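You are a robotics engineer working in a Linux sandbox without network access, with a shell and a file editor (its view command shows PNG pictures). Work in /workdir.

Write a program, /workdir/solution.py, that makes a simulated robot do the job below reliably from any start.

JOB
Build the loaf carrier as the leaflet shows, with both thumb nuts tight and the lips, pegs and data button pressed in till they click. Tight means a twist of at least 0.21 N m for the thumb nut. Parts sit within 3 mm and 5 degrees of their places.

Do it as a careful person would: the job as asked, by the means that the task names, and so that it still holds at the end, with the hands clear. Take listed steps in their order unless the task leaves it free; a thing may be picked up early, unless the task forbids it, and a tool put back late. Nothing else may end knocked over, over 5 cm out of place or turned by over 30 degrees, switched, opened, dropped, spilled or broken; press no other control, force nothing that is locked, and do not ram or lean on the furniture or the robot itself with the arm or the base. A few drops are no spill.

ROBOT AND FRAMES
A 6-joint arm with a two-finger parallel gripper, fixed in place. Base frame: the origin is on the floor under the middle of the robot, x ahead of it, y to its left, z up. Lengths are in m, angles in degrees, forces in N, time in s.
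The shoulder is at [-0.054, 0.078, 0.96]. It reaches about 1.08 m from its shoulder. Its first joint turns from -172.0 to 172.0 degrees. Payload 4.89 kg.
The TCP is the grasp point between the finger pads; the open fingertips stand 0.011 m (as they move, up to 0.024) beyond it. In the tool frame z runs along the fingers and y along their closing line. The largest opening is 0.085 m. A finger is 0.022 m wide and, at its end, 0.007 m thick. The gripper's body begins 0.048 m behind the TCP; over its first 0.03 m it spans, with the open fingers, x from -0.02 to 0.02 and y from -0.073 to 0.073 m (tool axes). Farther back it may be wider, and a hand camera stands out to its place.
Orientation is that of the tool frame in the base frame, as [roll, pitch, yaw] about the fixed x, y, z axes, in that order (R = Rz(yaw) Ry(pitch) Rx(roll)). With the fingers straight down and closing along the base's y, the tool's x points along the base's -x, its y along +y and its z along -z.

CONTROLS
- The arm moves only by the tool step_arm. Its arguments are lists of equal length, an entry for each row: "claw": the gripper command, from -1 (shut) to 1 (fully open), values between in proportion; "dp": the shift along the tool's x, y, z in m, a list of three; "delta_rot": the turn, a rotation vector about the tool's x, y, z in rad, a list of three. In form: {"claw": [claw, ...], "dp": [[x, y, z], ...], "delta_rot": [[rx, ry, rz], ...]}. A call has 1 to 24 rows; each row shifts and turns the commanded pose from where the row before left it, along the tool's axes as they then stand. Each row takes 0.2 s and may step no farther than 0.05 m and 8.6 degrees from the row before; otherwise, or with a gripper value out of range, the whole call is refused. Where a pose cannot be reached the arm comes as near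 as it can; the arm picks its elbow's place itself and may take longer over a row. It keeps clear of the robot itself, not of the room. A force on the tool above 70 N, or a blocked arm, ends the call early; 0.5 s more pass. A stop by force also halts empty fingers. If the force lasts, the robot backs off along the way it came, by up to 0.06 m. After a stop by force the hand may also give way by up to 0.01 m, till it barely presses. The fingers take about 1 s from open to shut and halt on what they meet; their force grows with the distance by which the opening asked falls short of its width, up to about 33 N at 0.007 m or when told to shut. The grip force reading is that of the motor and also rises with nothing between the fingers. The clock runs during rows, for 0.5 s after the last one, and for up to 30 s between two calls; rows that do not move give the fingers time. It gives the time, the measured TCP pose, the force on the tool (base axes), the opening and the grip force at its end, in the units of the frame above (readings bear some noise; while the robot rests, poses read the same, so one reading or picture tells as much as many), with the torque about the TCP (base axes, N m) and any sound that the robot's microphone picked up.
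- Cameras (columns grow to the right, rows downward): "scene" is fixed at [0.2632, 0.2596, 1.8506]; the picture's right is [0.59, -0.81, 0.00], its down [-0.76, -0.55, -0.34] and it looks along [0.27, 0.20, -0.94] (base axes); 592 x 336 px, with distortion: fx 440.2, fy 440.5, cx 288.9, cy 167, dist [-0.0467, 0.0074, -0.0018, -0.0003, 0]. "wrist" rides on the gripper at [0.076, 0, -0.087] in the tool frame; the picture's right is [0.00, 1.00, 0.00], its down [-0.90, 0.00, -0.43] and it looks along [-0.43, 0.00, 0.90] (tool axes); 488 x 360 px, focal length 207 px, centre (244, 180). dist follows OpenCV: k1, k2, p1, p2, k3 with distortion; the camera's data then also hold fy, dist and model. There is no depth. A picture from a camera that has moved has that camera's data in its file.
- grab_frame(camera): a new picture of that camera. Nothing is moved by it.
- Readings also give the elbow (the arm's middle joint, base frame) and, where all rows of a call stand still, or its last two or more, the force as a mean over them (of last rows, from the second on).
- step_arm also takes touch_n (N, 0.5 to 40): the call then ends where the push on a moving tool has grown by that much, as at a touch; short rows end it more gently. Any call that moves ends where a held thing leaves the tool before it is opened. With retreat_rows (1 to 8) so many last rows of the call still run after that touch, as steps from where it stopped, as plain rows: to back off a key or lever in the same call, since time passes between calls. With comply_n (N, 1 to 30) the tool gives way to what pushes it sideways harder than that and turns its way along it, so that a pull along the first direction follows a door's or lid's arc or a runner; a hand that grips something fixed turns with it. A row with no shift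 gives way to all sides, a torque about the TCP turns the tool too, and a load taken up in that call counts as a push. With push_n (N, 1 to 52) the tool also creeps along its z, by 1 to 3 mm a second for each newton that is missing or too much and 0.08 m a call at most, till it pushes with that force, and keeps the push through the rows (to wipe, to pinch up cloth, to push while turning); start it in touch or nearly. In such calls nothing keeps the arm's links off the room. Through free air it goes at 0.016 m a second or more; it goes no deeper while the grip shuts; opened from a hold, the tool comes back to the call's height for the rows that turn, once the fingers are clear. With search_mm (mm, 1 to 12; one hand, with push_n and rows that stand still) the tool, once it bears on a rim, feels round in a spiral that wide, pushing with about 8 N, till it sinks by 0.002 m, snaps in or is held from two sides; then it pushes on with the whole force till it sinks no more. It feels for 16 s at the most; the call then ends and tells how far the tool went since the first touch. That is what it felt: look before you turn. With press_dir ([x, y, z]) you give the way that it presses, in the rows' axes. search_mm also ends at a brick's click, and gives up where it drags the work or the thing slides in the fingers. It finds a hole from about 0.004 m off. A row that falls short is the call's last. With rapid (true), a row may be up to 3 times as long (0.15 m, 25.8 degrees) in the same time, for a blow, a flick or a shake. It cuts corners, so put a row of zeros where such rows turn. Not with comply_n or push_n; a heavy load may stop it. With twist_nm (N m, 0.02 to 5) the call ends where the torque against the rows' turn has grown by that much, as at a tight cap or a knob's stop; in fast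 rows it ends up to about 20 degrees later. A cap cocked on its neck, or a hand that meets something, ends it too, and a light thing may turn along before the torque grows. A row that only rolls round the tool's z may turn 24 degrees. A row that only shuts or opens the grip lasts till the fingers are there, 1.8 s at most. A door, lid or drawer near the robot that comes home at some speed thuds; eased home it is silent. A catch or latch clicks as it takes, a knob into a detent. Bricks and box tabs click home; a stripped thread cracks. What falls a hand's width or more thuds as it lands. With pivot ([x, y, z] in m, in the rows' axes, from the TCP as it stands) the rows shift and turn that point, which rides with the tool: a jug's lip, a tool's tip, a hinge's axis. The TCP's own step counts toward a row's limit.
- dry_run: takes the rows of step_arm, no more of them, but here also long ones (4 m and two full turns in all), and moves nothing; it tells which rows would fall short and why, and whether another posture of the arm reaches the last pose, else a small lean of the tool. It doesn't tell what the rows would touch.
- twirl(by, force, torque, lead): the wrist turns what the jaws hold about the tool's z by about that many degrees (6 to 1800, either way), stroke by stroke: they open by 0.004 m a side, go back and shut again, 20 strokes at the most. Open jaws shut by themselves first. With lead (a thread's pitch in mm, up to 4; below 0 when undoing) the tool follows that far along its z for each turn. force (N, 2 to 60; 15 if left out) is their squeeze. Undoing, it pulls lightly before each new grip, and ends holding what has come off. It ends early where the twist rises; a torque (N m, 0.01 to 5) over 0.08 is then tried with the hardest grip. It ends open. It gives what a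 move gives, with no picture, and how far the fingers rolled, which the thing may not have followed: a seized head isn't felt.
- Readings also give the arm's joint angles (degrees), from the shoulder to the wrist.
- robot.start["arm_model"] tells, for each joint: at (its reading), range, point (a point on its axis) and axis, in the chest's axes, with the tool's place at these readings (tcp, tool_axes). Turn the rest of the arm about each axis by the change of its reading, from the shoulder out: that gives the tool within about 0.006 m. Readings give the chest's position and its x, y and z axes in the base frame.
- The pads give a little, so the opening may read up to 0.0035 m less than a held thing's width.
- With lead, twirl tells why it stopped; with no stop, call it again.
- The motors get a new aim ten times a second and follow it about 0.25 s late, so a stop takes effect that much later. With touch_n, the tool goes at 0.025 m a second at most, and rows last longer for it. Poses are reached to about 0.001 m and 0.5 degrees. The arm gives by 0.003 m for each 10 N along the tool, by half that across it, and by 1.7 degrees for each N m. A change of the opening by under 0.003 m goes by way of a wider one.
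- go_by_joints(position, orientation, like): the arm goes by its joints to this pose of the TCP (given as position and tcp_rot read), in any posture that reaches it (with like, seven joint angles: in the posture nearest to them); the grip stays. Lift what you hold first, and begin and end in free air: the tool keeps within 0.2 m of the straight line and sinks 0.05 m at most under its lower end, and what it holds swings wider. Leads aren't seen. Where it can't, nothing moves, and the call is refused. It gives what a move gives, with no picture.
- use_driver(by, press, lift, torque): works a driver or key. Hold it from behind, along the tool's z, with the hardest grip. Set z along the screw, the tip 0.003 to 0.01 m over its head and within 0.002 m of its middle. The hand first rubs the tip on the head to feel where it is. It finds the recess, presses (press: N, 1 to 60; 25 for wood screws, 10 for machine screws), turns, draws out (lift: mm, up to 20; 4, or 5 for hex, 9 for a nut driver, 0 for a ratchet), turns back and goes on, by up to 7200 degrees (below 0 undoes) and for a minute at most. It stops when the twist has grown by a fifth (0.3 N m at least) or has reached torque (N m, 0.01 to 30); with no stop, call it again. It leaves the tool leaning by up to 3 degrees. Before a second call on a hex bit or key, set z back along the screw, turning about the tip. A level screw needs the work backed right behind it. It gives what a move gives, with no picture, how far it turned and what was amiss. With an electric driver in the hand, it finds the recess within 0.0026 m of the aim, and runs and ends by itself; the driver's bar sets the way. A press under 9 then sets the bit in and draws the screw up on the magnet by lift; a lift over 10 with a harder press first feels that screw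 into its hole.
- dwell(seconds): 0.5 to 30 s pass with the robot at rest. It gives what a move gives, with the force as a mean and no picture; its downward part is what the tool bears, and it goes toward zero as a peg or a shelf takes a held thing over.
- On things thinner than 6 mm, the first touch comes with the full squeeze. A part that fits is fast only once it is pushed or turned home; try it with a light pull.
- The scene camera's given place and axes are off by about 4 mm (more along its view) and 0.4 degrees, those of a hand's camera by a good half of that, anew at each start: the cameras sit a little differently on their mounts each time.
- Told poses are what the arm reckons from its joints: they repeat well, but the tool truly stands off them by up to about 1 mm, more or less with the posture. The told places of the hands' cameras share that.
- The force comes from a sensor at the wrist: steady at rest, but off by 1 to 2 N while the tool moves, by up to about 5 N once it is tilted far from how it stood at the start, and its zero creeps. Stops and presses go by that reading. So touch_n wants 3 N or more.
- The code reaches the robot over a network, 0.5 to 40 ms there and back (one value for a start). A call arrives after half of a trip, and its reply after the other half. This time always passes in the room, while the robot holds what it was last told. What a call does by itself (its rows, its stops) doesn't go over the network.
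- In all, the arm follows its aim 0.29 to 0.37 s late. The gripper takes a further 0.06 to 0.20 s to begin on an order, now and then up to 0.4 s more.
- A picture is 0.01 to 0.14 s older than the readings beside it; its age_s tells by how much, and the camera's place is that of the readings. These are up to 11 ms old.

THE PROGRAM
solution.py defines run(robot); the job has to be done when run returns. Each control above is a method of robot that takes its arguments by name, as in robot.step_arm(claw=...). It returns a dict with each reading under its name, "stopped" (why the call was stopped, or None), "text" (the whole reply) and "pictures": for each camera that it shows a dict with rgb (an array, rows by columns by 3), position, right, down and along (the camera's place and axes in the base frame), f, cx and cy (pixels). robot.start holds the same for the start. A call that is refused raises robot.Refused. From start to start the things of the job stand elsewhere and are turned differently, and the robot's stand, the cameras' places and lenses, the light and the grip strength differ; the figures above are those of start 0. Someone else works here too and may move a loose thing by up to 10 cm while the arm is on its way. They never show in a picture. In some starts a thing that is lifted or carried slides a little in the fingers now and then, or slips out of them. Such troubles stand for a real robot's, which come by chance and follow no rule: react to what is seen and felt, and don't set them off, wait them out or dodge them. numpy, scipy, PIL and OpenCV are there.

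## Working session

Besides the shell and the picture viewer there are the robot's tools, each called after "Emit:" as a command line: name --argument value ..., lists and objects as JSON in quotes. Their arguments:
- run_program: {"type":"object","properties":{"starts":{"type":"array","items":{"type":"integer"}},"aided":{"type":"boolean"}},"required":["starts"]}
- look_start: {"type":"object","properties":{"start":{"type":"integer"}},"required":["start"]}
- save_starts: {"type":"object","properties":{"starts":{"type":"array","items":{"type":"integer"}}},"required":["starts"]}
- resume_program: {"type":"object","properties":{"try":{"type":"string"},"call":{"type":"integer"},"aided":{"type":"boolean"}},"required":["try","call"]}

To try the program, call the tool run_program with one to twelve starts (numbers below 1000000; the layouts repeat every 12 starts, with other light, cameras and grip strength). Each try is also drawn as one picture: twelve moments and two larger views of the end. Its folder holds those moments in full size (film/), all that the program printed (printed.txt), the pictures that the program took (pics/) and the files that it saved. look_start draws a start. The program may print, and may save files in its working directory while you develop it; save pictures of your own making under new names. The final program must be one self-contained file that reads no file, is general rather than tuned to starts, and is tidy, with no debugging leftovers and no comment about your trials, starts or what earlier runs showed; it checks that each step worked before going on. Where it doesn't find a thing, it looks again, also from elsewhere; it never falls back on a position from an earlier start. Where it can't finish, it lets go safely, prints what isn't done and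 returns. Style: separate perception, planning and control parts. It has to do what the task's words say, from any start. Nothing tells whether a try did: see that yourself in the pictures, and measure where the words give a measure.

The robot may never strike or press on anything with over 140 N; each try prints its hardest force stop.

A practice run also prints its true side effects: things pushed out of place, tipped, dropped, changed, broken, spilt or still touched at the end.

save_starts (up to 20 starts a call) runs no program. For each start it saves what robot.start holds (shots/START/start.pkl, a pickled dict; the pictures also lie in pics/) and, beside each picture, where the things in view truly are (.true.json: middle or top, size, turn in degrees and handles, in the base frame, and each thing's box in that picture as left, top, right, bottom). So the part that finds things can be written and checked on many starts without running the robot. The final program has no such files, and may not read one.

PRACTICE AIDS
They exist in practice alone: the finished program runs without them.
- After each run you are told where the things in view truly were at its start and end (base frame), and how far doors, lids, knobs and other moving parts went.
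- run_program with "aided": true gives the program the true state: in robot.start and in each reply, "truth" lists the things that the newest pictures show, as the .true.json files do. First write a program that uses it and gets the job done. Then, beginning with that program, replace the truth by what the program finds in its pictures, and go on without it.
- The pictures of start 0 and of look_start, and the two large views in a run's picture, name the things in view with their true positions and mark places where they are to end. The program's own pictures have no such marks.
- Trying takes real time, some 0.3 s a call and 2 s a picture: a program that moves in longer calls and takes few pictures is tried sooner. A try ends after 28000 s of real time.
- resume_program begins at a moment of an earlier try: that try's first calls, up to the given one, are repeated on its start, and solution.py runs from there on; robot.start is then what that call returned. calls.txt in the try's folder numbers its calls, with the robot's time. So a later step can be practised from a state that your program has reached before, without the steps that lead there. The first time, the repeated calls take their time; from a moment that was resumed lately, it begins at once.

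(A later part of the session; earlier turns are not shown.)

```bash
cd /workdir; cat src/65_strategy.py; cat src/80_job.py
```

```text
# ======================================================================
# Planning, part 3: what to move next, and where to
# ======================================================================

EASY = 4.0              # the cost of a move that is not worth preparing for
SKEWS = (0, 5, -5, 10, -10, 15, -15, 20, -20, 30, -30)
GYRATION = 0.044        # m^2; how the floor shares a pull between sliding and turning

Drag = namedtuple('Drag', 'rod shift poses')


def rank(thing):
    """The quarter turns that a part needs to be upright; half a turn more if it leans."""
    up = thing.T[2, :3]
    if thing.kind in ROUND:
        up = np.array([np.hypot(*up[:2]), 0, abs(up[2]) if thing.kind == 'rod' else up[2]])
    angle, turns = min((angle_between(up, way), turns) for way, turns in RESTS[thing.kind] + [(Z, 0)])
    return turns + 0.5 * (angle > 6)


def dragged(T, point, shift, step=0.004):
    """The floor's poses while one of its points is pulled along a straight line."""
    count = int(np.linalg.norm(shift) / step) + 1
    for _ in range(count):
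        side = np.cross(Z, T[:3, :3] @ point)
        spin = side @ shift / count / (GYRATION + side @ side)
        T = shifted(turned(T, Z, np.degrees(spin)), shift / count - spin * side)
        yield T


class Strategy:
    """Decides on the next move."""

    def __init__(self, planner, scene):
        self.planner, self.scene, self.chain = planner, scene, planner.chain

    @staticmethod
    def carrier(scene, kind):
        return Site(scene.floor, scene.free_places(kind), ENTRY[kind])

    def toward_carrier(self, kind):
        """A move that mounts a part of a kind or prepares for that; None if there is none."""
        site, hard = self.carrier(self.scene, kind), []
        things = sorted(self.scene.loose(kind), key=lambda t: (len(t.failed), rank(t), self._far(t.p)))
        for thing in self.scene.loose(*PLACES):
            if inside_rim(self.scene.floor, thing.middle[:2]) > -0.003 and thing.middle[2] > LOW:
                move = thing.kind == kind and self._mounting(thing, site) or self.parking(thing)
                if move:
                    return move
        for thing in things:
            move = self._mounting(thing, site)
            if move and move.cost < EASY:
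                return move
            hard += [move] if move else []
        best = min(hard, key=lambda m: m.cost, default=None)
        if best and best.cost < 1.5 * EASY:
            return best
        in_the_way = (other for thing in things for other in self.burdens(thing) or self.neighbours(thing))
        rightings = (self.parking(thing, upright=True) for thing in things if rank(thing))
        moves = itertools.chain(map(self.parking, in_the_way), rightings, [best], map(self.parking, things))
        return next(filter(None, moves), None)

    def _mounting(self, thing, site):
        if self.burdens(thing) or (thing.kind == 'nut' and rank(thing)):
            return None
        return self.planner.move(thing, site, MOUNTING_HOLDS)

    def _far(self, point):
        return np.linalg.norm((point - self.chain.base)[:2])

    def _small(self, without):
        return [t for t in self.scene.loose('lip', 'rod', *STUBBY) if t is not without]

    def burdens(self, thing):
        """The small parts that lie on a thing."""
        lifted = Thing(thing.kind, shifted(thing.T, 0.006 * Z))
        return [t for t in self._small(thing) if t.middle[2] > thing.middle[2]
                and overlap(t, [lifted]) > overlap(t, [thing]) + 0.0015]

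    def neighbours(self, thing):
        """The small parts so near a thing that they may be in the fingers' way."""
        return [t for t in self._small(thing) if t.kind != 'rod'
                and thing.solids().distance(apply(t.T, t.shape.skin)).min() < 0.025]

    # ---- setting parts aside --------------------------------------------

    def parking(self, thing, upright=False):
        """A move to a place where a part is easier to take, or None."""
        sites = self.parking_sites(thing, 0 if upright else int(np.ceil(rank(thing))))
        for skews, site in itertools.product([(0,)] + [SKEWS] * (not upright), sites):
            move = self.planner.move(thing, site, skews=skews)
            if move:
                return move
        return None

    def parking_sites(self, thing, most_turns=2):
        """Empty slots of its rack, then free spots of the bench; the more upright the sooner."""
        rack, slots = self.scene.free_slots(thing.kind)
        near = [T for T in slots if self._far(apply(rack.T, T[:3, 3])) < max(0.88, self._far(thing.p) - 0.09)]
        sites = [Site(rack, near, min(ENTRY[thing.kind], 0.012))] if near else []
        spots = self.free_spots(thing)
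        for turns in range(most_turns + 1):
            ups = [up for up, r in RESTS[thing.kind] if r == turns]
            goals = [resting(thing.kind, up, spot, yaw) for spot in spots for up in ups
                     for yaw in ((0,) if is_upright_round(thing.kind, up) else range(0, 360, 45))]
            if turns:
                goals = list(itertools.islice((T for T in goals if self._can_right(thing, T)), 8))
            sites += [Site(None, goals, 0.0)] if goals else []
        return sites

    def _can_right(self, thing, T):
        """Tells whether a part that rests at T can be taken with the lean for a quarter turn."""
        there = Thing(thing.kind, T)
        planner = Planner(self.chain, [t for t in self.scene.things if t is not thing])
        holds = [h for h in HOLDS[thing.kind] if abs(h.lean - 45) < 1 or rank(there) > 1]
        return any(planner.pick(there, hold, EASY) for hold in holds[:40])

    def free_spots(self, thing, least=0.02):
        """Spots of the bench within easy reach that have room round them now and later."""
        scene = self.scene
        size = np.linalg.norm(thing.shape.skin - thing.shape.middle, axis=1).max()
        points = scene.bench.mean(axis=0)[0] + grid((0.6, 0.02), (1.0, 0.02))
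        reach = np.linalg.norm(points - self.chain.base[:2], axis=1)
        edge = np.array([within(scene.bench, p) for p in points])
        usable = (reach > 0.36) & (reach < 0.78) & (edge > size + 0.035)
        points, edge = points[usable], edge[usable]
        solids = Solids.join([t.solids() for t in scene.things if t is not thing] + [self.swept()])
        room = np.min([solids.distance(np.column_stack([points, np.full(len(points), z)]))
                       for z in (LOW, LOW + 0.05)], axis=0) - size
        merit = (np.minimum(room, 0.07) + 0.3 * np.minimum(edge, 0.25)
                 - 0.04 * np.linalg.norm(points - thing.middle[:2], axis=1))
        spots = []
        for i in np.argsort(-merit):
            if room[i] > least and len(spots) < 4 and all(np.linalg.norm(points[i] - s) > 0.06
                                                          for s in spots):
                spots.append(points[i])
        return spots

    def emptiest_spot(self, thing):
        return next(iter(self.free_spots(thing, -1.0)), thing.middle[:2])

    # ---- parts that cannot be taken where they lie ------------------------

    def stroke(self, thing):
        """How to draw a part into the open, or None. Now and then it is the second best way."""
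        strokes = (self.planner.stroke(thing, shift) for shift in self._shifts_to_open(thing))
        found = list(itertools.islice(filter(None, strokes), 2 if thing.strokes % 4 == 3 else 1))
        return found[-1] if found else None

    def _shifts_to_open(self, thing):
        """Shifts that give a part more room or bring it nearer, the best first."""
        skin = apply(thing.T, thing.shape.skin)
        solids = Solids.join(t.solids() for t in self.scene.things if t is not thing)
        walls = solids.subset(solids.tops() > skin[:, 2].min() + 0.004).near(thing.middle, 0.35)
        least, options = min(walls.distance(skin).min(), 0.002) - 0.0015, []

        def merit(shift):
            point = thing.middle + shift
            return (min(walls.distance(skin + shift).min(), 0.04) - 0.5 * max(self._far(point) - 0.75, 0)
                    - 2 * max(0.08 - within(self.scene.bench, point), 0) - 0.05 * np.linalg.norm(shift))

        for angle in (90, 270) if rolls(thing) else range(0, 360, 30):
            way = turn(Z, heading(thing.T[:3, 2]) + angle) @ X
            free = list(itertools.takewhile(lambda shift: walls.distance(skin + shift).min() > least,
                                            np.arange(0.005, 0.09, 0.005)[:, None] * way))
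            options += [max(free[2:], key=merit)] if free[2:] else []
        return sorted(options, key=merit, reverse=True)

    # ---- looking ahead --------------------------------------------------

    def _upright_reach(self, point):
        return self.chain.spare(pose(point, facing(heading(point - self.chain.base))))[0]

    def _nut_reach(self, floor):
        """The reach to spare for turning each nut from straight above."""
        return [self._upright_reach(apply(floor, np.add(p, (0, 0, 0.03 + BACK_OFF)))) for p in PLACES['nut']]

    def drag(self):
        """How to pull the floor by a tie rod till both are within reach; None if they are."""
        floor = self.scene.floor
        now = self._nut_reach(floor.T)
        if min(now) > 0.006:
            return None
        rod = np.array(PLACES['nut'][np.argmin(now)]) * (1, 1, 0)
        fixed = Solids.join(t.solids() for t in self.scene.loose(*FIXTURES[1:], 'rest'))
        rim = floor.shape.solids.subset([0]).skin(0.01)
        wanted = min(0.006, fixed.distance(apply(floor.T, rim)).min() - 0.001)
        best, least = None, np.inf
        for angle in range(100, 261, 10):
            way, poses = floor.T[:3, :3] @ turn(Z, angle) @ X, []
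            for T in dragged(floor.T, rod, 0.14 * way):
                if fixed.distance(apply(T, rim)).min() < wanted:
                    break
                poses.append(T)
                shift, spin = gap(floor.T, T)
                cost = shift + 0.002 * spin + 20 * max(0.013 - min(self._nut_reach(T)), 0)
                if cost < least:
                    best, least = Drag(rod, apply(T, rod) - apply(floor.T, rod), list(poses)), cost
        return best

    def swept(self):
        """The room that the floor takes up on its way to where it is to end."""
        drag, plate = self.drag(), SHAPES['floor'].solids.subset([0])
        return Solids.join(plate.moved(T) for T in (drag.poses if drag else ()))

    def in_floors_way(self):
        swept = self.swept()
        return [t for t in self._small(None) if t.p[2] < LOW - 0.002
                and swept.distance(apply(t.T, t.shape.skin)).min() < 0.012]

    def shut_in_later(self, thing):
        """Tells whether a nut, peg or button will be hard to mount once the fence stands."""
        kinds = ('lip', 'divider', 'end plate', 'rod', 'rail')
        later = Scene([t for t in self.scene.things if t.kind not in kinds and t.place is None])
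        for kind in kinds:
            later.things += [Thing(kind, self.scene.floor.T @ pose(p)) for p in PLACES[kind]]
        planner, site = Planner(self.chain, later.things), self.carrier(later, thing.kind)
        if rank(thing) and thing.kind == 'nut':
            site = Site(None, [resting('nut', Z, spot) for spot in self.free_spots(thing)], 0.0)
            return planner.move(thing, site, bound=2 * EASY) is None
        return planner.move(thing, site, MOUNTING_HOLDS, bound=1.5 * EASY) is None


# ======================================================================
# Control, part 4: looking round
# ======================================================================

HIGH = 1.15             # the hand is above everything on the bench at this height

# Views as (x, y) from the floor's middle, distance, yaw and lean.
TOUR = [(-0.08, -0.5, 0.3, -90, 0), (-0.16, -0.4, 0.3, 0, 0), (0.1, -0.36, 0.32, 0, 5),
        (-0.03, -0.17, 0.25, -90, 0), (-0.16, -0.13, 0.25, 0, 0), (-0.06, -0.08, 0.22, 170, 0),
        (-0.06, 0.08, 0.22, 150, 15), (-0.03, 0.17, 0.25, 90, 10), (-0.01, 0, 0.22, 0, 40),
        (0.1, 0.1, 0.3, 0, 15), (-0.16, 0.14, 0.25, 0, 0), (-0.13, 0.42, 0.32, 30, 15)]
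FLOOR_VIEWS = [(0, 0.12, 0.27, 0, 25), (0, -0.12, 0.27, 0, 25), (0, 0, 0.33, 0, 0)]


class Scout:
    """Takes the camera to where it can see what is needed."""

    def __init__(self, hand):
        self.hand, self.eyes, self.scene = hand, hand.eyes, hand.scene
        self.planner, self.rounds = hand.planner, itertools.count()

    def views(self, stations):
        """Pictures from (target, distance, yaw, lean), in the order that suits the arm."""
        hand, here = self.hand, self.hand.arm.aim[:3, 3]
        if np.linalg.norm(stations[-1][0] - here) < np.linalg.norm(stations[0][0] - here):
            stations = stations[::-1]
        opening, views = None if hand.load else FULL_OPENING, []
        for station in stations:
            space = hand.space(opening)
            tool = self.planner.vantage(space, *station)
            if tool is not None and space.route(hand.arm.aim, tool):
                hand.go(tool, opening)
                views.append(self.eyes.look())
        return views

    def from_above(self, swing=0):
        return self.views([(turn(Z, a + swing / 4) @ (0.74, 0, BENCH_Z), 0.52, a + 90 - swing, 0)
                           for a in (-22, 3, 28, 53)])

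    def round_floor(self, stations, swing=0):
        T = self.scene.floor.T
        return self.views([(apply(T, (x, y, 0)), distance, heading(T[:3, 0]) + yaw + swing, lean)
                           for x, y, distance, yaw, lean in stations])

    def close_by(self, point):
        outward = heading(point - self.planner.chain.base) + 25 * (next(self.rounds) % 3 - 1)
        return self.views([(point, 0.3, outward - 70, 0), (point, 0.18, outward - 25, 48),
                           (point, 0.19, outward, 12), (point, 0.19, outward + 80, 25)])

    def survey(self):
        """Finds the large things, the camera's seat and then the small parts."""
        hand, eyes = self.hand, self.eyes
        first = [eyes.look()]
        hand.arm.straight(hand.arm.level_with(max(HIGH, hand.arm.aim[2, 3])), 0.03)
        views = []
        for swing in (0, 45, -45):
            views += self.from_above(swing)
            missing = eyes.find_fixtures(views)
            if not missing:
                break
        if set(missing) - {'leaflet'}:
            raise Impasse(f'not found: {", ".join(missing)}')
        views += first + self.round_floor(TOUR)
        eyes.calibrate(views)
        self.make_sure(eyes.find_missing(views))

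    def make_sure(self, things, enough=GOOD_MATCH):
        """Takes a closer look at those parts that were not seen well enough or lie askew."""
        for thing in things:
            if thing in self.scene.things and (thing.match < enough or rank(thing) % 1):
                self.eyes.reconsider(thing, self.close_by(thing.middle))

    def search(self, kind):
        """Looks all over the bench, from other sides each time, till no part of a kind is missing."""
        for swing in (0, 50, -50):
            if swing < 0:
                self.scene.phantoms.clear()
            views = self.round_floor(TOUR, swing) + self.from_above(swing)
            self.make_sure(self.eyes.find_missing(views), SURE_MATCH)
            if not self.scene.missing(kind):
                return
        raise Impasse(f'a {kind} is nowhere to be seen')

    def locate_floor(self):
        eyes = self.eyes
        views = self.round_floor(FLOOR_VIEWS)
        match, T = eyes.track_floor(views, 0.012, 3) or 0.0, self.scene.floor.T
        if match < GOOD_MATCH and eyes.find_floor(views + self.from_above()):
            views = self.round_floor(FLOOR_VIEWS)
            if (eyes.track_floor(views, 0.006, 1.5) or 0.0) < match:
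                self.scene.set_floor(T)
        return views

    def review(self, point):
        """Looks again at everything round a point where something went wrong."""
        point = np.array([point[0], point[1], min(point[2], LOW + 0.02)])
        near_floor = inside_rim(self.scene.floor, point[:2]) > -0.05
        views = (self.locate_floor() if near_floor else []) + self.close_by(point)
        for thing in list(self.scene.things):
            if (thing.kind in PLACES and thing.grip is None
                    and thing.solids().distance([point])[0] < (0.1 if thing.place is None else 0.03)):
                self.eyes.reconsider(thing, views)
        self.make_sure(self.eyes.find_missing(views, 0.42), SURE_MATCH)

    def inspect_carrier(self):
        """Checks that all mounted parts are still in their seats."""
        views = self.locate_floor()
        for thing in self.scene.mounted():
            height = self.eyes.height(thing, nearest_views(views, thing.middle, 3))
            if height is None or height > SEATED:
                self.eyes.reconsider(thing, views + self.close_by(thing.middle))


# ======================================================================
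# The job
# ======================================================================

class Job:
    """Builds the carrier in the leaflet's order and sorts out what goes wrong."""

    def __init__(self, robot):
        self.scene, self.arm = Scene(), Arm(robot)
        self.planner = Planner(Chain(robot.start), self.scene.things)
        self.strategy = Strategy(self.planner, self.scene)
        self.hand = Hand(self.arm, Eyes(robot, self.arm, self.scene), self.planner, self.scene)
        self.scout = Scout(self.hand)

    def build(self):
        kinds = list(PLACES)
        self.scout.survey()
        self.mount(kinds[:1])
        self.persist(self.bring_floor_near, 6)
        for thing in self.scene.loose(*STUBBY):
            self.persist(lambda: self.bring_out(thing), 2)
        self.mount(kinds[:kinds.index('rail')], inspect=True)
        self.mount(kinds[:kinds.index('nut')])
        self.persist(self.bring_floor_near, 6)
        self.mount(kinds, inspect=True)

    def mount(self, kinds, inspect=False):
        """Gets all parts of some kinds mounted and fast, in their order."""
        for kind in kinds:
            if not self.persist(lambda: self.advance(kind), 2 * len(PLACES[kind]) + 12):
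                raise Impasse(f'the {kind} could not be mounted')
        if inspect:
            self.persist(lambda: self.scout.inspect_carrier() or True, 2)
            self.mount(kinds)

    def persist(self, step, limit):
        """Repeats a step till it reports that all is done. Tells whether it has."""
        trouble = None
        for _ in range(limit):
            try:
                if trouble or self.hand.load:
                    self.recover(trouble and trouble.where)
                trouble = None
                if step():
                    return True
            except Trouble as setback:
                print(f'Setback: {setback}.')
                trouble = setback
        return False

    def recover(self, where):
        hand = self.hand
        hand.take_stock()
        if where is not None:
            self.scout.review(where)
        if hand.load:
            hand.tries += 1
            self.unload([hand.site] if hand.site and hand.tries == 1 else [])

    def unload(self, sites):
        """Takes the held part to the first site that will do, or else sets it aside."""
        hand, thing = self.hand, self.hand.load
        sites = sites + self.strategy.parking_sites(thing)[max(hand.tries - 2, 0):]
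        for site in sites:
            if hand.way_down(site):
                return hand.deliver(site)
        hand.put_down(self.strategy.emptiest_spot(thing))

    # ---- steps: each does one thing, or tells that nothing is left to do ----

    def advance(self, kind):
        scene = self.scene
        unfastened = [t for t in scene.mounted(kind) if not t.fast]
        if unfastened:
            self.hand.fasten(unfastened[0])
        elif not scene.free_places(kind):
            return True
        elif scene.missing(kind):
            self.scout.search(kind)
        else:
            move = self.strategy.toward_carrier(kind)
            if move is None:
                self.loosen(min(scene.loose(kind), key=lambda t: t.strokes))
            elif len(move.thing.failed) >= 3:
                self.loosen(move.thing)
            else:
                self.hand.carry(move)
        return False

    def loosen(self, thing):
        """Draws a part into the open that cannot be taken where it lies."""
        where, stroke = thing.middle, self.strategy.stroke(thing)
        thing.failed, thing.strokes = set(), thing.strokes + 1
        if stroke and not self.hand.rake(stroke):
            self.scene.things.remove(thing)
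            self.scene.phantoms.append(thing)
        raise Trouble(f'the {thing.kind} could not be taken where it lay', where)

    def bring_floor_near(self):
        drag = self.strategy.drag()
        if drag is None:
            return True
        move = next(filter(None, map(self.strategy.parking, self.strategy.in_floors_way())), None)
        if move:
            self.hand.carry(move)
        else:
            self.hand.pull_floor(drag)
            self.scout.locate_floor()
        return False

    def bring_out(self, thing):
        """Moves a small part aside now if the carrier would be in the way of it later."""
        if thing in self.scene.things and self.strategy.shut_in_later(thing):
            move = self.strategy.parking(thing)
            if move:
                self.hand.carry(move)
        return True

    def finish(self):
        """Lets go of whatever is still held, takes the hand clear and reports."""
        hand = self.hand
        if hand.load:
            hand.site = None
            self.persist(lambda: True, 4)
        if hand.load:
            self.arm.held = None
            self.arm.straight(self.arm.level_with(BENCH_Z), 0.004, touch_n=4)
            hand.let_go(self.arm.tool @ hand.load.grip)
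            hand.back_off()
        hand.rise(max(HIGH - self.arm.aim[2, 3], 0.0))
        undone = {kind: len(places) - sum(t.fast for t in self.scene.mounted(kind))
                  for kind, places in PLACES.items()}
        left = ', '.join(f'{count} x {kind}' for kind, count in undone.items() if count)
        print(f'Not mounted and fast: {left}.' if left else 'The loaf carrier is built.')
```

```bash
cd /workdir; cat src/60_grasps.py
```

```text
# ======================================================================
# Planning, part 2: how to hold a part and how to put it in its place
# ======================================================================

BACK_OFF = 0.045        # the straight way along the fingers to and from a part
PULL_OUT = 0.018        # the straight lift that frees a part from its rack
HOVER = 0.02            # height of the last look over the entry
RELEASE = 0.004         # how far each finger opens to let go
ROD_OPENING = 0.03      # the opening with which a tie rod is approached
SIGHT_SLANT = 6.0       # degrees between the fingers and the middle of the camera's free view

Hold = namedtuple('Hold', 'cost tool width lean')
Pick = namedtuple('Pick', 'cost tool opening spin')
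Site = namedtuple('Site', 'base goals entry')       # goals are poses on a base thing, if any
Drop = namedtuple('Drop', 'cost goal spin')
Move = namedtuple('Move', 'cost thing pick hold site')
Stroke = namedtuple('Stroke', 'thing tool shift force')     # without force, it hooks from behind


def _holds(anchors, closings, width, bites, lean_cost, approach=-Z):
    """Tool poses in a part's frame. The pads close on an anchor and reach past it by a bite."""
    leans = [0] + [k * a for a in (7, 15, 25, 35, 45, 55, 70, 90, 120, 135, 150) for k in (1, -1)]
    holds = []
    for (anchor, cost), y, lean, bite in itertools.product(anchors, closings, leans + [180], bites):
        z = turn(y, lean) @ approach
        tcp = np.array(anchor) - z * (fingertip_z(width) - bite)
        cost += lean_cost * abs(lean) + 300 * (bites[0] - bite)
        holds.append(Hold(cost, pose(tcp, np.stack([np.cross(y, z), y, z], 1)), width,
                          angle_between(z, -Z)))
    return holds


def _end_on(hold):
    """Tells whether the camera would look along the part's axis, and not see it slide."""
    return abs(unit(CAMERA_AT - PINCH) @ hold.tool[2, :3]) > np.cos(np.radians(25))


def _purchase(kind, hold):
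    """How far in from their rims the pads bear on a part."""
    x, back = (grid((0.01, 0.001), (0.018, 0.001)) + (0, 0.018)).T
    inside, solids = np.minimum(0.011 - np.abs(x), back), SHAPES[kind].solids.moved(inverse(hold.tool))
    faces = [np.column_stack([x, 0 * x + side * (hold.width / 2 - 0.00025), fingertip_z(hold.width) - back])
             for side in (-1, 1)]
    return min(inside[solids.distance(face) < 0].max(initial=0) for face in faces)


def _ranked(kind, holds):
    """The holds that give enough purchase, the best first."""
    rated = [(hold, _purchase(kind, hold)) for hold in holds]
    return sorted((hold._replace(cost=hold.cost + 300 * max(0.006 - purchase, 0))
                   for hold, purchase in rated if purchase > 0.0015), key=lambda hold: hold.cost)


HOLDS = {kind: _ranked(kind, holds) for kind, holds in {
    'lip': _holds([((0, y, 0.009), 100 * abs(y)) for y in (0, -0.015, 0.015, -0.03, 0.03)],
                  [X], 0.014, (0.006, 0.003, 0.0, -0.003), 0.05)
    + _holds([((0, y, 0.008), 3) for y in (-0.03, 0.03)], [Z], 0.016, (0.003, 0.0, -0.003), 0.02, -X),
    'divider': _holds([((0, 0, 0.056), 0), ((-0.024, 0, 0.05), 1), ((0.024, 0, 0.05), 1)],
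                      [Y], 0.01, (0.012, 0.006), 0.02)
    + _holds([((0, 0, 0.042), 4), ((0, 0, 0.014), 5)], [X], 0.08, (0.0035, 0.0, -0.003, -0.0057), 0.02),
    'end plate': _holds([((0.009, 0, 0.096), 0), ((-0.004, 0, 0.098), 0.4), ((0.045, 0, 0.098), 1.5),
                         ((-0.046, 0, 0.056), 3), ((-0.053, 0, 0.063), 5), ((0, 0, 0.07), 4)],
                        [Y, -Y], 0.016, (0.016, 0.011, 0.006), 0.015)
    + [h for side in (Y, -Y) for h in
       _holds([((-0.04, 0, 0.038), 5)], [Z, -Z], 0.076, (0.005, 0.002, -0.0015), 0.02, side)],
    'rod': [h for h in _holds([((0, 0, 0.098), 0), ((0, 0, 0.07), 2)], [Y], 0.012,
                              (0.014, 0.0045, 0.0005, -0.002, -0.0043), 0.05) if not _end_on(h)],
    'rail': _holds([((0, y, 0.004), 100 * abs(y)) for y in (0, -0.02, 0.02)],
                   [X], 0.04, (0.008, 0.004, 0.002), 0.1),
    'nut': _holds([((0, 0, 0.013), 0)], [Y], 0.032, (0.006, 0.003, 0.0, -0.0015, -0.003), 0.05),
    'peg': _holds([((0, 0, 0.0205), 0)], [Y], 0.02, (0.0175, 0.008, 0.004, 0.001), 0.05),
    'button': _holds([((0, 0, 0.009), 0)], [Y], 0.024, (0.006, 0.003, 0.0, -0.002), 0.05),
}.items()}

# For mounting, the fingers point roughly the way of the push. An end plate jams on its
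# tie rod unless it is held near the rod, by its tall part.
MAX_LEAN = {'lip': 35, 'divider': 45, 'end plate': 55, 'rod': 55, 'rail': 15, 'nut': 0,
            'peg': 55, 'button': 55}
MOUNTING_HOLDS = {kind: [h for h in holds if h.lean < MAX_LEAN[kind] + 0.1
                         and (kind != 'end plate' or h.tool[2, 3] > 0.09)]
                  for kind, holds in HOLDS.items()}


@lru_cache(maxsize=None)
def symmetries(kind):
    """The motions, in a part's frame, that leave it as it is."""
    spins = range(0, 360, 15) if kind in ROUND else (0,) if kind == 'end plate' else (0, 180)
    ends = [np.eye(4)] + [pose((0, 0, RAIL_Z), turn(X, 180))] * (kind == 'rod')
    return np.array([pose(R=turn(Z, a)) @ end for end in ends for a in spins])


def backed(tool, by=BACK_OFF):
    return shifted(tool, -by * tool[:3, 2])


def aligned(grip, hold):
    """A part's pose in the tool frame once the closing pads have squared and centred it."""
    anchor = apply(hold.tool, PINCH)
    R = rotation_between(grip[:3, :3] @ hold.tool[:3, 1], Y) @ grip[:3, :3]
    return pose(apply(grip, anchor) * (1, 0, 1) - R @ anchor, R)


def frame_of(site):
    return site.base.T if site.base else np.eye(4)


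def rolls(thing):
    return thing.kind in ROUND and abs(thing.T[2, 2]) < 0.5


def from_above(tools, sideways):
    """Tells which tool poses point downward enough, with their closing line about level."""
    return (tools[..., 2, 2] < -0.3) & (np.abs(tools[..., 2, 1]) < sideways)


class Planner:
    """Chooses grasps and places among the things as they are believed to stand."""

    def __init__(self, chain, things):
        self.chain, self.things = chain, things

    def space(self, opening, load=None, without=()):
        return Space(self.chain, [t for t in self.things if t not in without], opening, load)

    def vantage(self, space, target, distance, yaw, lean):
        """A pose from which the camera sees a target, along a line that leans toward `yaw`."""
        changes = sorted(itertools.product((0, 1, 2, 4), (0, 1, -1, 2, -2, 4, -4), (0, 1, -1, 2, 3)),
                         key=lambda c: np.abs(c).sum())
        for farther, swing, slant in changes:
            R = facing(yaw + 20 * swing, lean + 12 * slant - SIGHT_SLANT)
            sight = facing(yaw + 20 * swing, lean + 12 * slant)[:, 2]
            tool = pose(target - (distance + 0.04 * farther) * sight - R @ CAMERA_AT, R)
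            if self.chain.spare(tool)[0] > 0.012 and space.clearance(tool, 0.03) >= 0.03:
                return tool
        return None

    def _strain(self, tools, lift):
        """A cost for poses near the end of the arm's reach (infinite beyond it), and a
        small one that keeps the last joint near the middle of its range."""
        q, spare = self.chain.joints(tools)
        for by in (-BACK_OFF * tools[:, :3, 2], lift * Z):
            moved = tools.copy()
            moved[:, :3, 3] += by
            spare = np.minimum(spare, self.chain.spare(moved))
        cost = 150 * np.maximum(0.02 - spare, 0) + 0.1 * np.abs(q[:, 5])
        cost += 3 * np.maximum(np.abs(q[:, 5]) - 2.6, 0)
        return np.where(spare > LEAST_SPARE, cost, np.inf)

    @staticmethod
    def _tightness(space, tool, way):
        """A cost for little room round the hand at a pose and on its way; infinite for none."""
        if space.clearance(tool, 0.001, False) < 0.001:
            return np.inf
        least = 0.008
        for T in [shifted(tool, 0.005 * Z)] + way:
            least = space.clearance(T, least, False)
            if least < 0.0012:
                return np.inf
        return 5 * (1 - least / 0.008) ** 2

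    @staticmethod
    def _blindness(space, tool, point):
        """A cost for a pose from which other things hide a point from the camera."""
        return float(space.solids.hide(apply(tool, CAMERA_AT), np.array([point]))[0])

    def pick(self, thing, hold, bound=np.inf, skews=(0,)):
        """The best way to come at a thing for a given hold, or None."""
        spins = symmetries(thing.kind)
        spins = spins[from_above(thing.T @ spins @ hold.tool, 0.65)]
        options = [(turned(T, Z, skew, apply(T, PINCH)), skew, S)
                   for S, T in zip(spins, thing.T @ spins @ hold.tool) for skew in skews]
        if not options:
            return None
        costs = self._strain(np.array([T for T, *_ in options]), PULL_OUT)
        costs += [0.25 * abs(skew) + 0.3 * (1 + T[2, 2]) + 3 * abs(T[2, 1]) for T, skew, _ in options]
        if costs.min() >= bound:
            return None
        best, own = None, thing.solids()
        most = (FULL_OPENING - hold.width) / 2
        margins = sorted({min(m, most) for m in (0.016, 0.011, 0.008, 0.005, 0.003)}, reverse=True)
        shut = self.space(hold.width, without=[thing])
        for i in np.argsort(costs):
            tool, skew, spin = options[i]
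            if costs[i] >= bound:
                break
            if any(shut.clearance(shifted(tool, h * Z), 0.001) < 0.001 for h in (0, PULL_OUT)):
                continue
            way = [backed(tool, by) for by in (0.015, 0.03, BACK_OFF)]
            costs[i] += self._blindness(shut, way[-1], thing.middle)
            for margin in margins:
                if margin > 0.008 and not skew:
                    continue
                space = shut.opened(hold.width + 2 * margin)
                room = min(space.hand.clearance(T, own, 0.008) for T in (tool, way[0]))
                cost = costs[i] + 3 * (1 - room / 0.008) ** 2 if room > 0.002 else np.inf
                if cost < bound:
                    cost += self._tightness(space, tool, way)
                if cost < bound:
                    bound, best = cost, Pick(cost, tool, hold.width + 2 * margin, spin)
        return best

    def _drops(self, kind, grip, site):
        """The tool poses within reach that put a held part on a goal, cheapest first."""
        spins = symmetries(kind)
        tools = frame_of(site) @ np.array(site.goals)[:, None] @ spins @ inverse(grip)
        index = np.argwhere(from_above(tools, 0.2))
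        tools = tools[tuple(index.T)]
        costs = self._strain(tools, site.entry + HOVER) + 0.01 * index[:, 0]
        costs += 3 * np.abs(tools[:, 2, 1])
        return [(tools[i], Drop(costs[i], site.goals[index[i, 0]], spins[index[i, 1]]))
                for i in np.argsort(costs) if np.isfinite(costs[i])]

    def drop(self, thing, grip, width, site, bound=np.inf, slack=0.0):
        """The best way to put a thing, held with a grip, on one of a site's goals; or None.
        The hand may be short of room below it by a slack."""
        shut, best = self.space(width, without=[thing]), None
        space = shut.opened(min(width + 2 * RELEASE, FULL_OPENING))
        for tool, option in self._drops(thing.kind, grip, site):
            if option.cost >= bound:
                break
            tool = shifted(tool, slack * Z)
            if shut.clearance(tool, 0.001) >= 0.001:
                down = [shifted(tool, h * Z) for h in np.arange(site.entry + HOVER, 0.01, -0.03)]
                cost = option.cost + self._blindness(shut, down[0], (down[0] @ grip)[:3, 3])
                cost += self._tightness(space, tool, [backed(tool, 0.02), backed(tool)] + down)
                if cost < bound:
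                    bound, best = cost, option._replace(cost=cost)
        return best

    def move(self, thing, site, holds=HOLDS, skews=(0,), bound=np.inf):
        """The cheapest way to take a thing to a site, or None."""
        best = None
        for hold in holds[thing.kind] if site.goals else ():
            if hold.cost >= bound - 0.3:
                break
            grip = inverse(hold.tool)
            if id(hold) in thing.failed or not self._drops(thing.kind, grip, site):
                continue
            pick = self.pick(thing, hold, bound - hold.cost, skews)
            drop = pick and self.drop(thing, grip, hold.width, site, bound - hold.cost - pick.cost)
            if drop:
                bound = hold.cost + pick.cost + drop.cost
                best = Move(bound, thing, pick, hold, site)
        return best

    def reach_for(self, point, opening, bite, leans, without=()):
        """A pose with room round it whose fingertips reach past a point by a bite, or None."""
        space, outward = self.space(opening, without=without), heading(point - self.chain.base)
        for lean, swing in itertools.product(leans, (0, 30, -30, 60, -60, 90, -90, 135, -135)):
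            R = facing(outward + swing, lean)
            tool = pose(point + (bite - fingertip_z(opening)) * R[:, 2], R)
            way = [backed(tool, by) for by in (0.015, 0.03, BACK_OFF)]
            if self._strain(tool[None], 0)[0] < 2 and self._tightness(space, tool, way) < 1.5:
                return tool
        return None

    def stroke(self, thing, shift):
        """How the lowest edge of the shut fingertips can draw a part along: from behind if there
        is room, else by pressing on it. A part that rolls escapes a pressing edge soon."""
        way, own, space = unit(shift), thing.solids(), self.space(0.0, without=[thing])
        skin = apply(thing.T, thing.shape.skin)
        rear, low = ((thing.middle - skin) @ way).max(), skin[:, 2].min() + 0.003
        sideways = (0, 0.03, -0.03) if thing.kind == 'rod' else (0,)
        swings = sorted(np.arange(-180, 180, 20), key=lambda a: abs(wrap(a, 180)))
        for behind, lean, aside, swing in itertools.product(
                (rear + 0.011, rear + 0.004, 0.7 * rear, 0.35 * rear, 0), (10, 28, 45, -35, -55),
                sideways, swings):
            R = facing(heading(-way) + swing, lean)
            point = thing.middle - behind * way + aside * np.cross(Z, way)
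            tool = pose(np.r_[point[:2], low] - R @ (0.011 * np.sign(lean), 0, fingertip_z(0.0)), R)
            if self._strain(tool[None], 0.03)[0] > 2 or space.clearance(shifted(tool, 0.03 * Z), 0.001) < 0.001:
                continue
            rise = next(h for h in np.arange(0, 0.3, 0.0007)
                        if space.hand.clearance(shifted(tool, h * Z), own, 0.001) > 0)
            hooks, tool = behind > rear, shifted(tool, rise * Z)
            if hooks and low + rise > thing.middle[2] + 0.001:
                continue
            trail = behind + 0.0075 * abs(R[:, 1] @ way)
            by = min(2 * trail + 0.003, np.linalg.norm(shift)) * way if rolls(thing) and not hooks else shift
            by = by + hooks * (behind - rear) * way
            if space.passes(Space.line(shifted(tool, 0.025 * Z), tool) + Space.line(tool, shifted(tool, by)),
                            0.0008):
                return Stroke(thing, tool, by, 0 if hooks else 5 if rolls(thing) else 12)
        return None

    def pull(self, scene, rod, shift):
        """A pose that takes the floor by a tie rod, as low as there is room for the pull."""
        beside = self.space(ROD_OPENING, without=[scene.floor] + scene.mounted())
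        for height, lean in itertools.product((0.03, 0.06, 0.134), (0, 15, 30, 45)):
            tool = self.reach_for(apply(scene.floor.T, rod + height * Z), ROD_OPENING, 0.008, [lean])
            if tool is not None and beside.passes(Space.line(tool, shifted(tool, shift)), 0.004):
                return tool
        return None

    def over_nut(self, T, yaw=None):
        """The pose that turns a nut at T."""
        yaw = heading(T[:3, 3] - self.chain.base) if yaw is None else yaw
        return pose(apply(T, HOLDS['nut'][0].tool[:3, 3]), facing(yaw))
```

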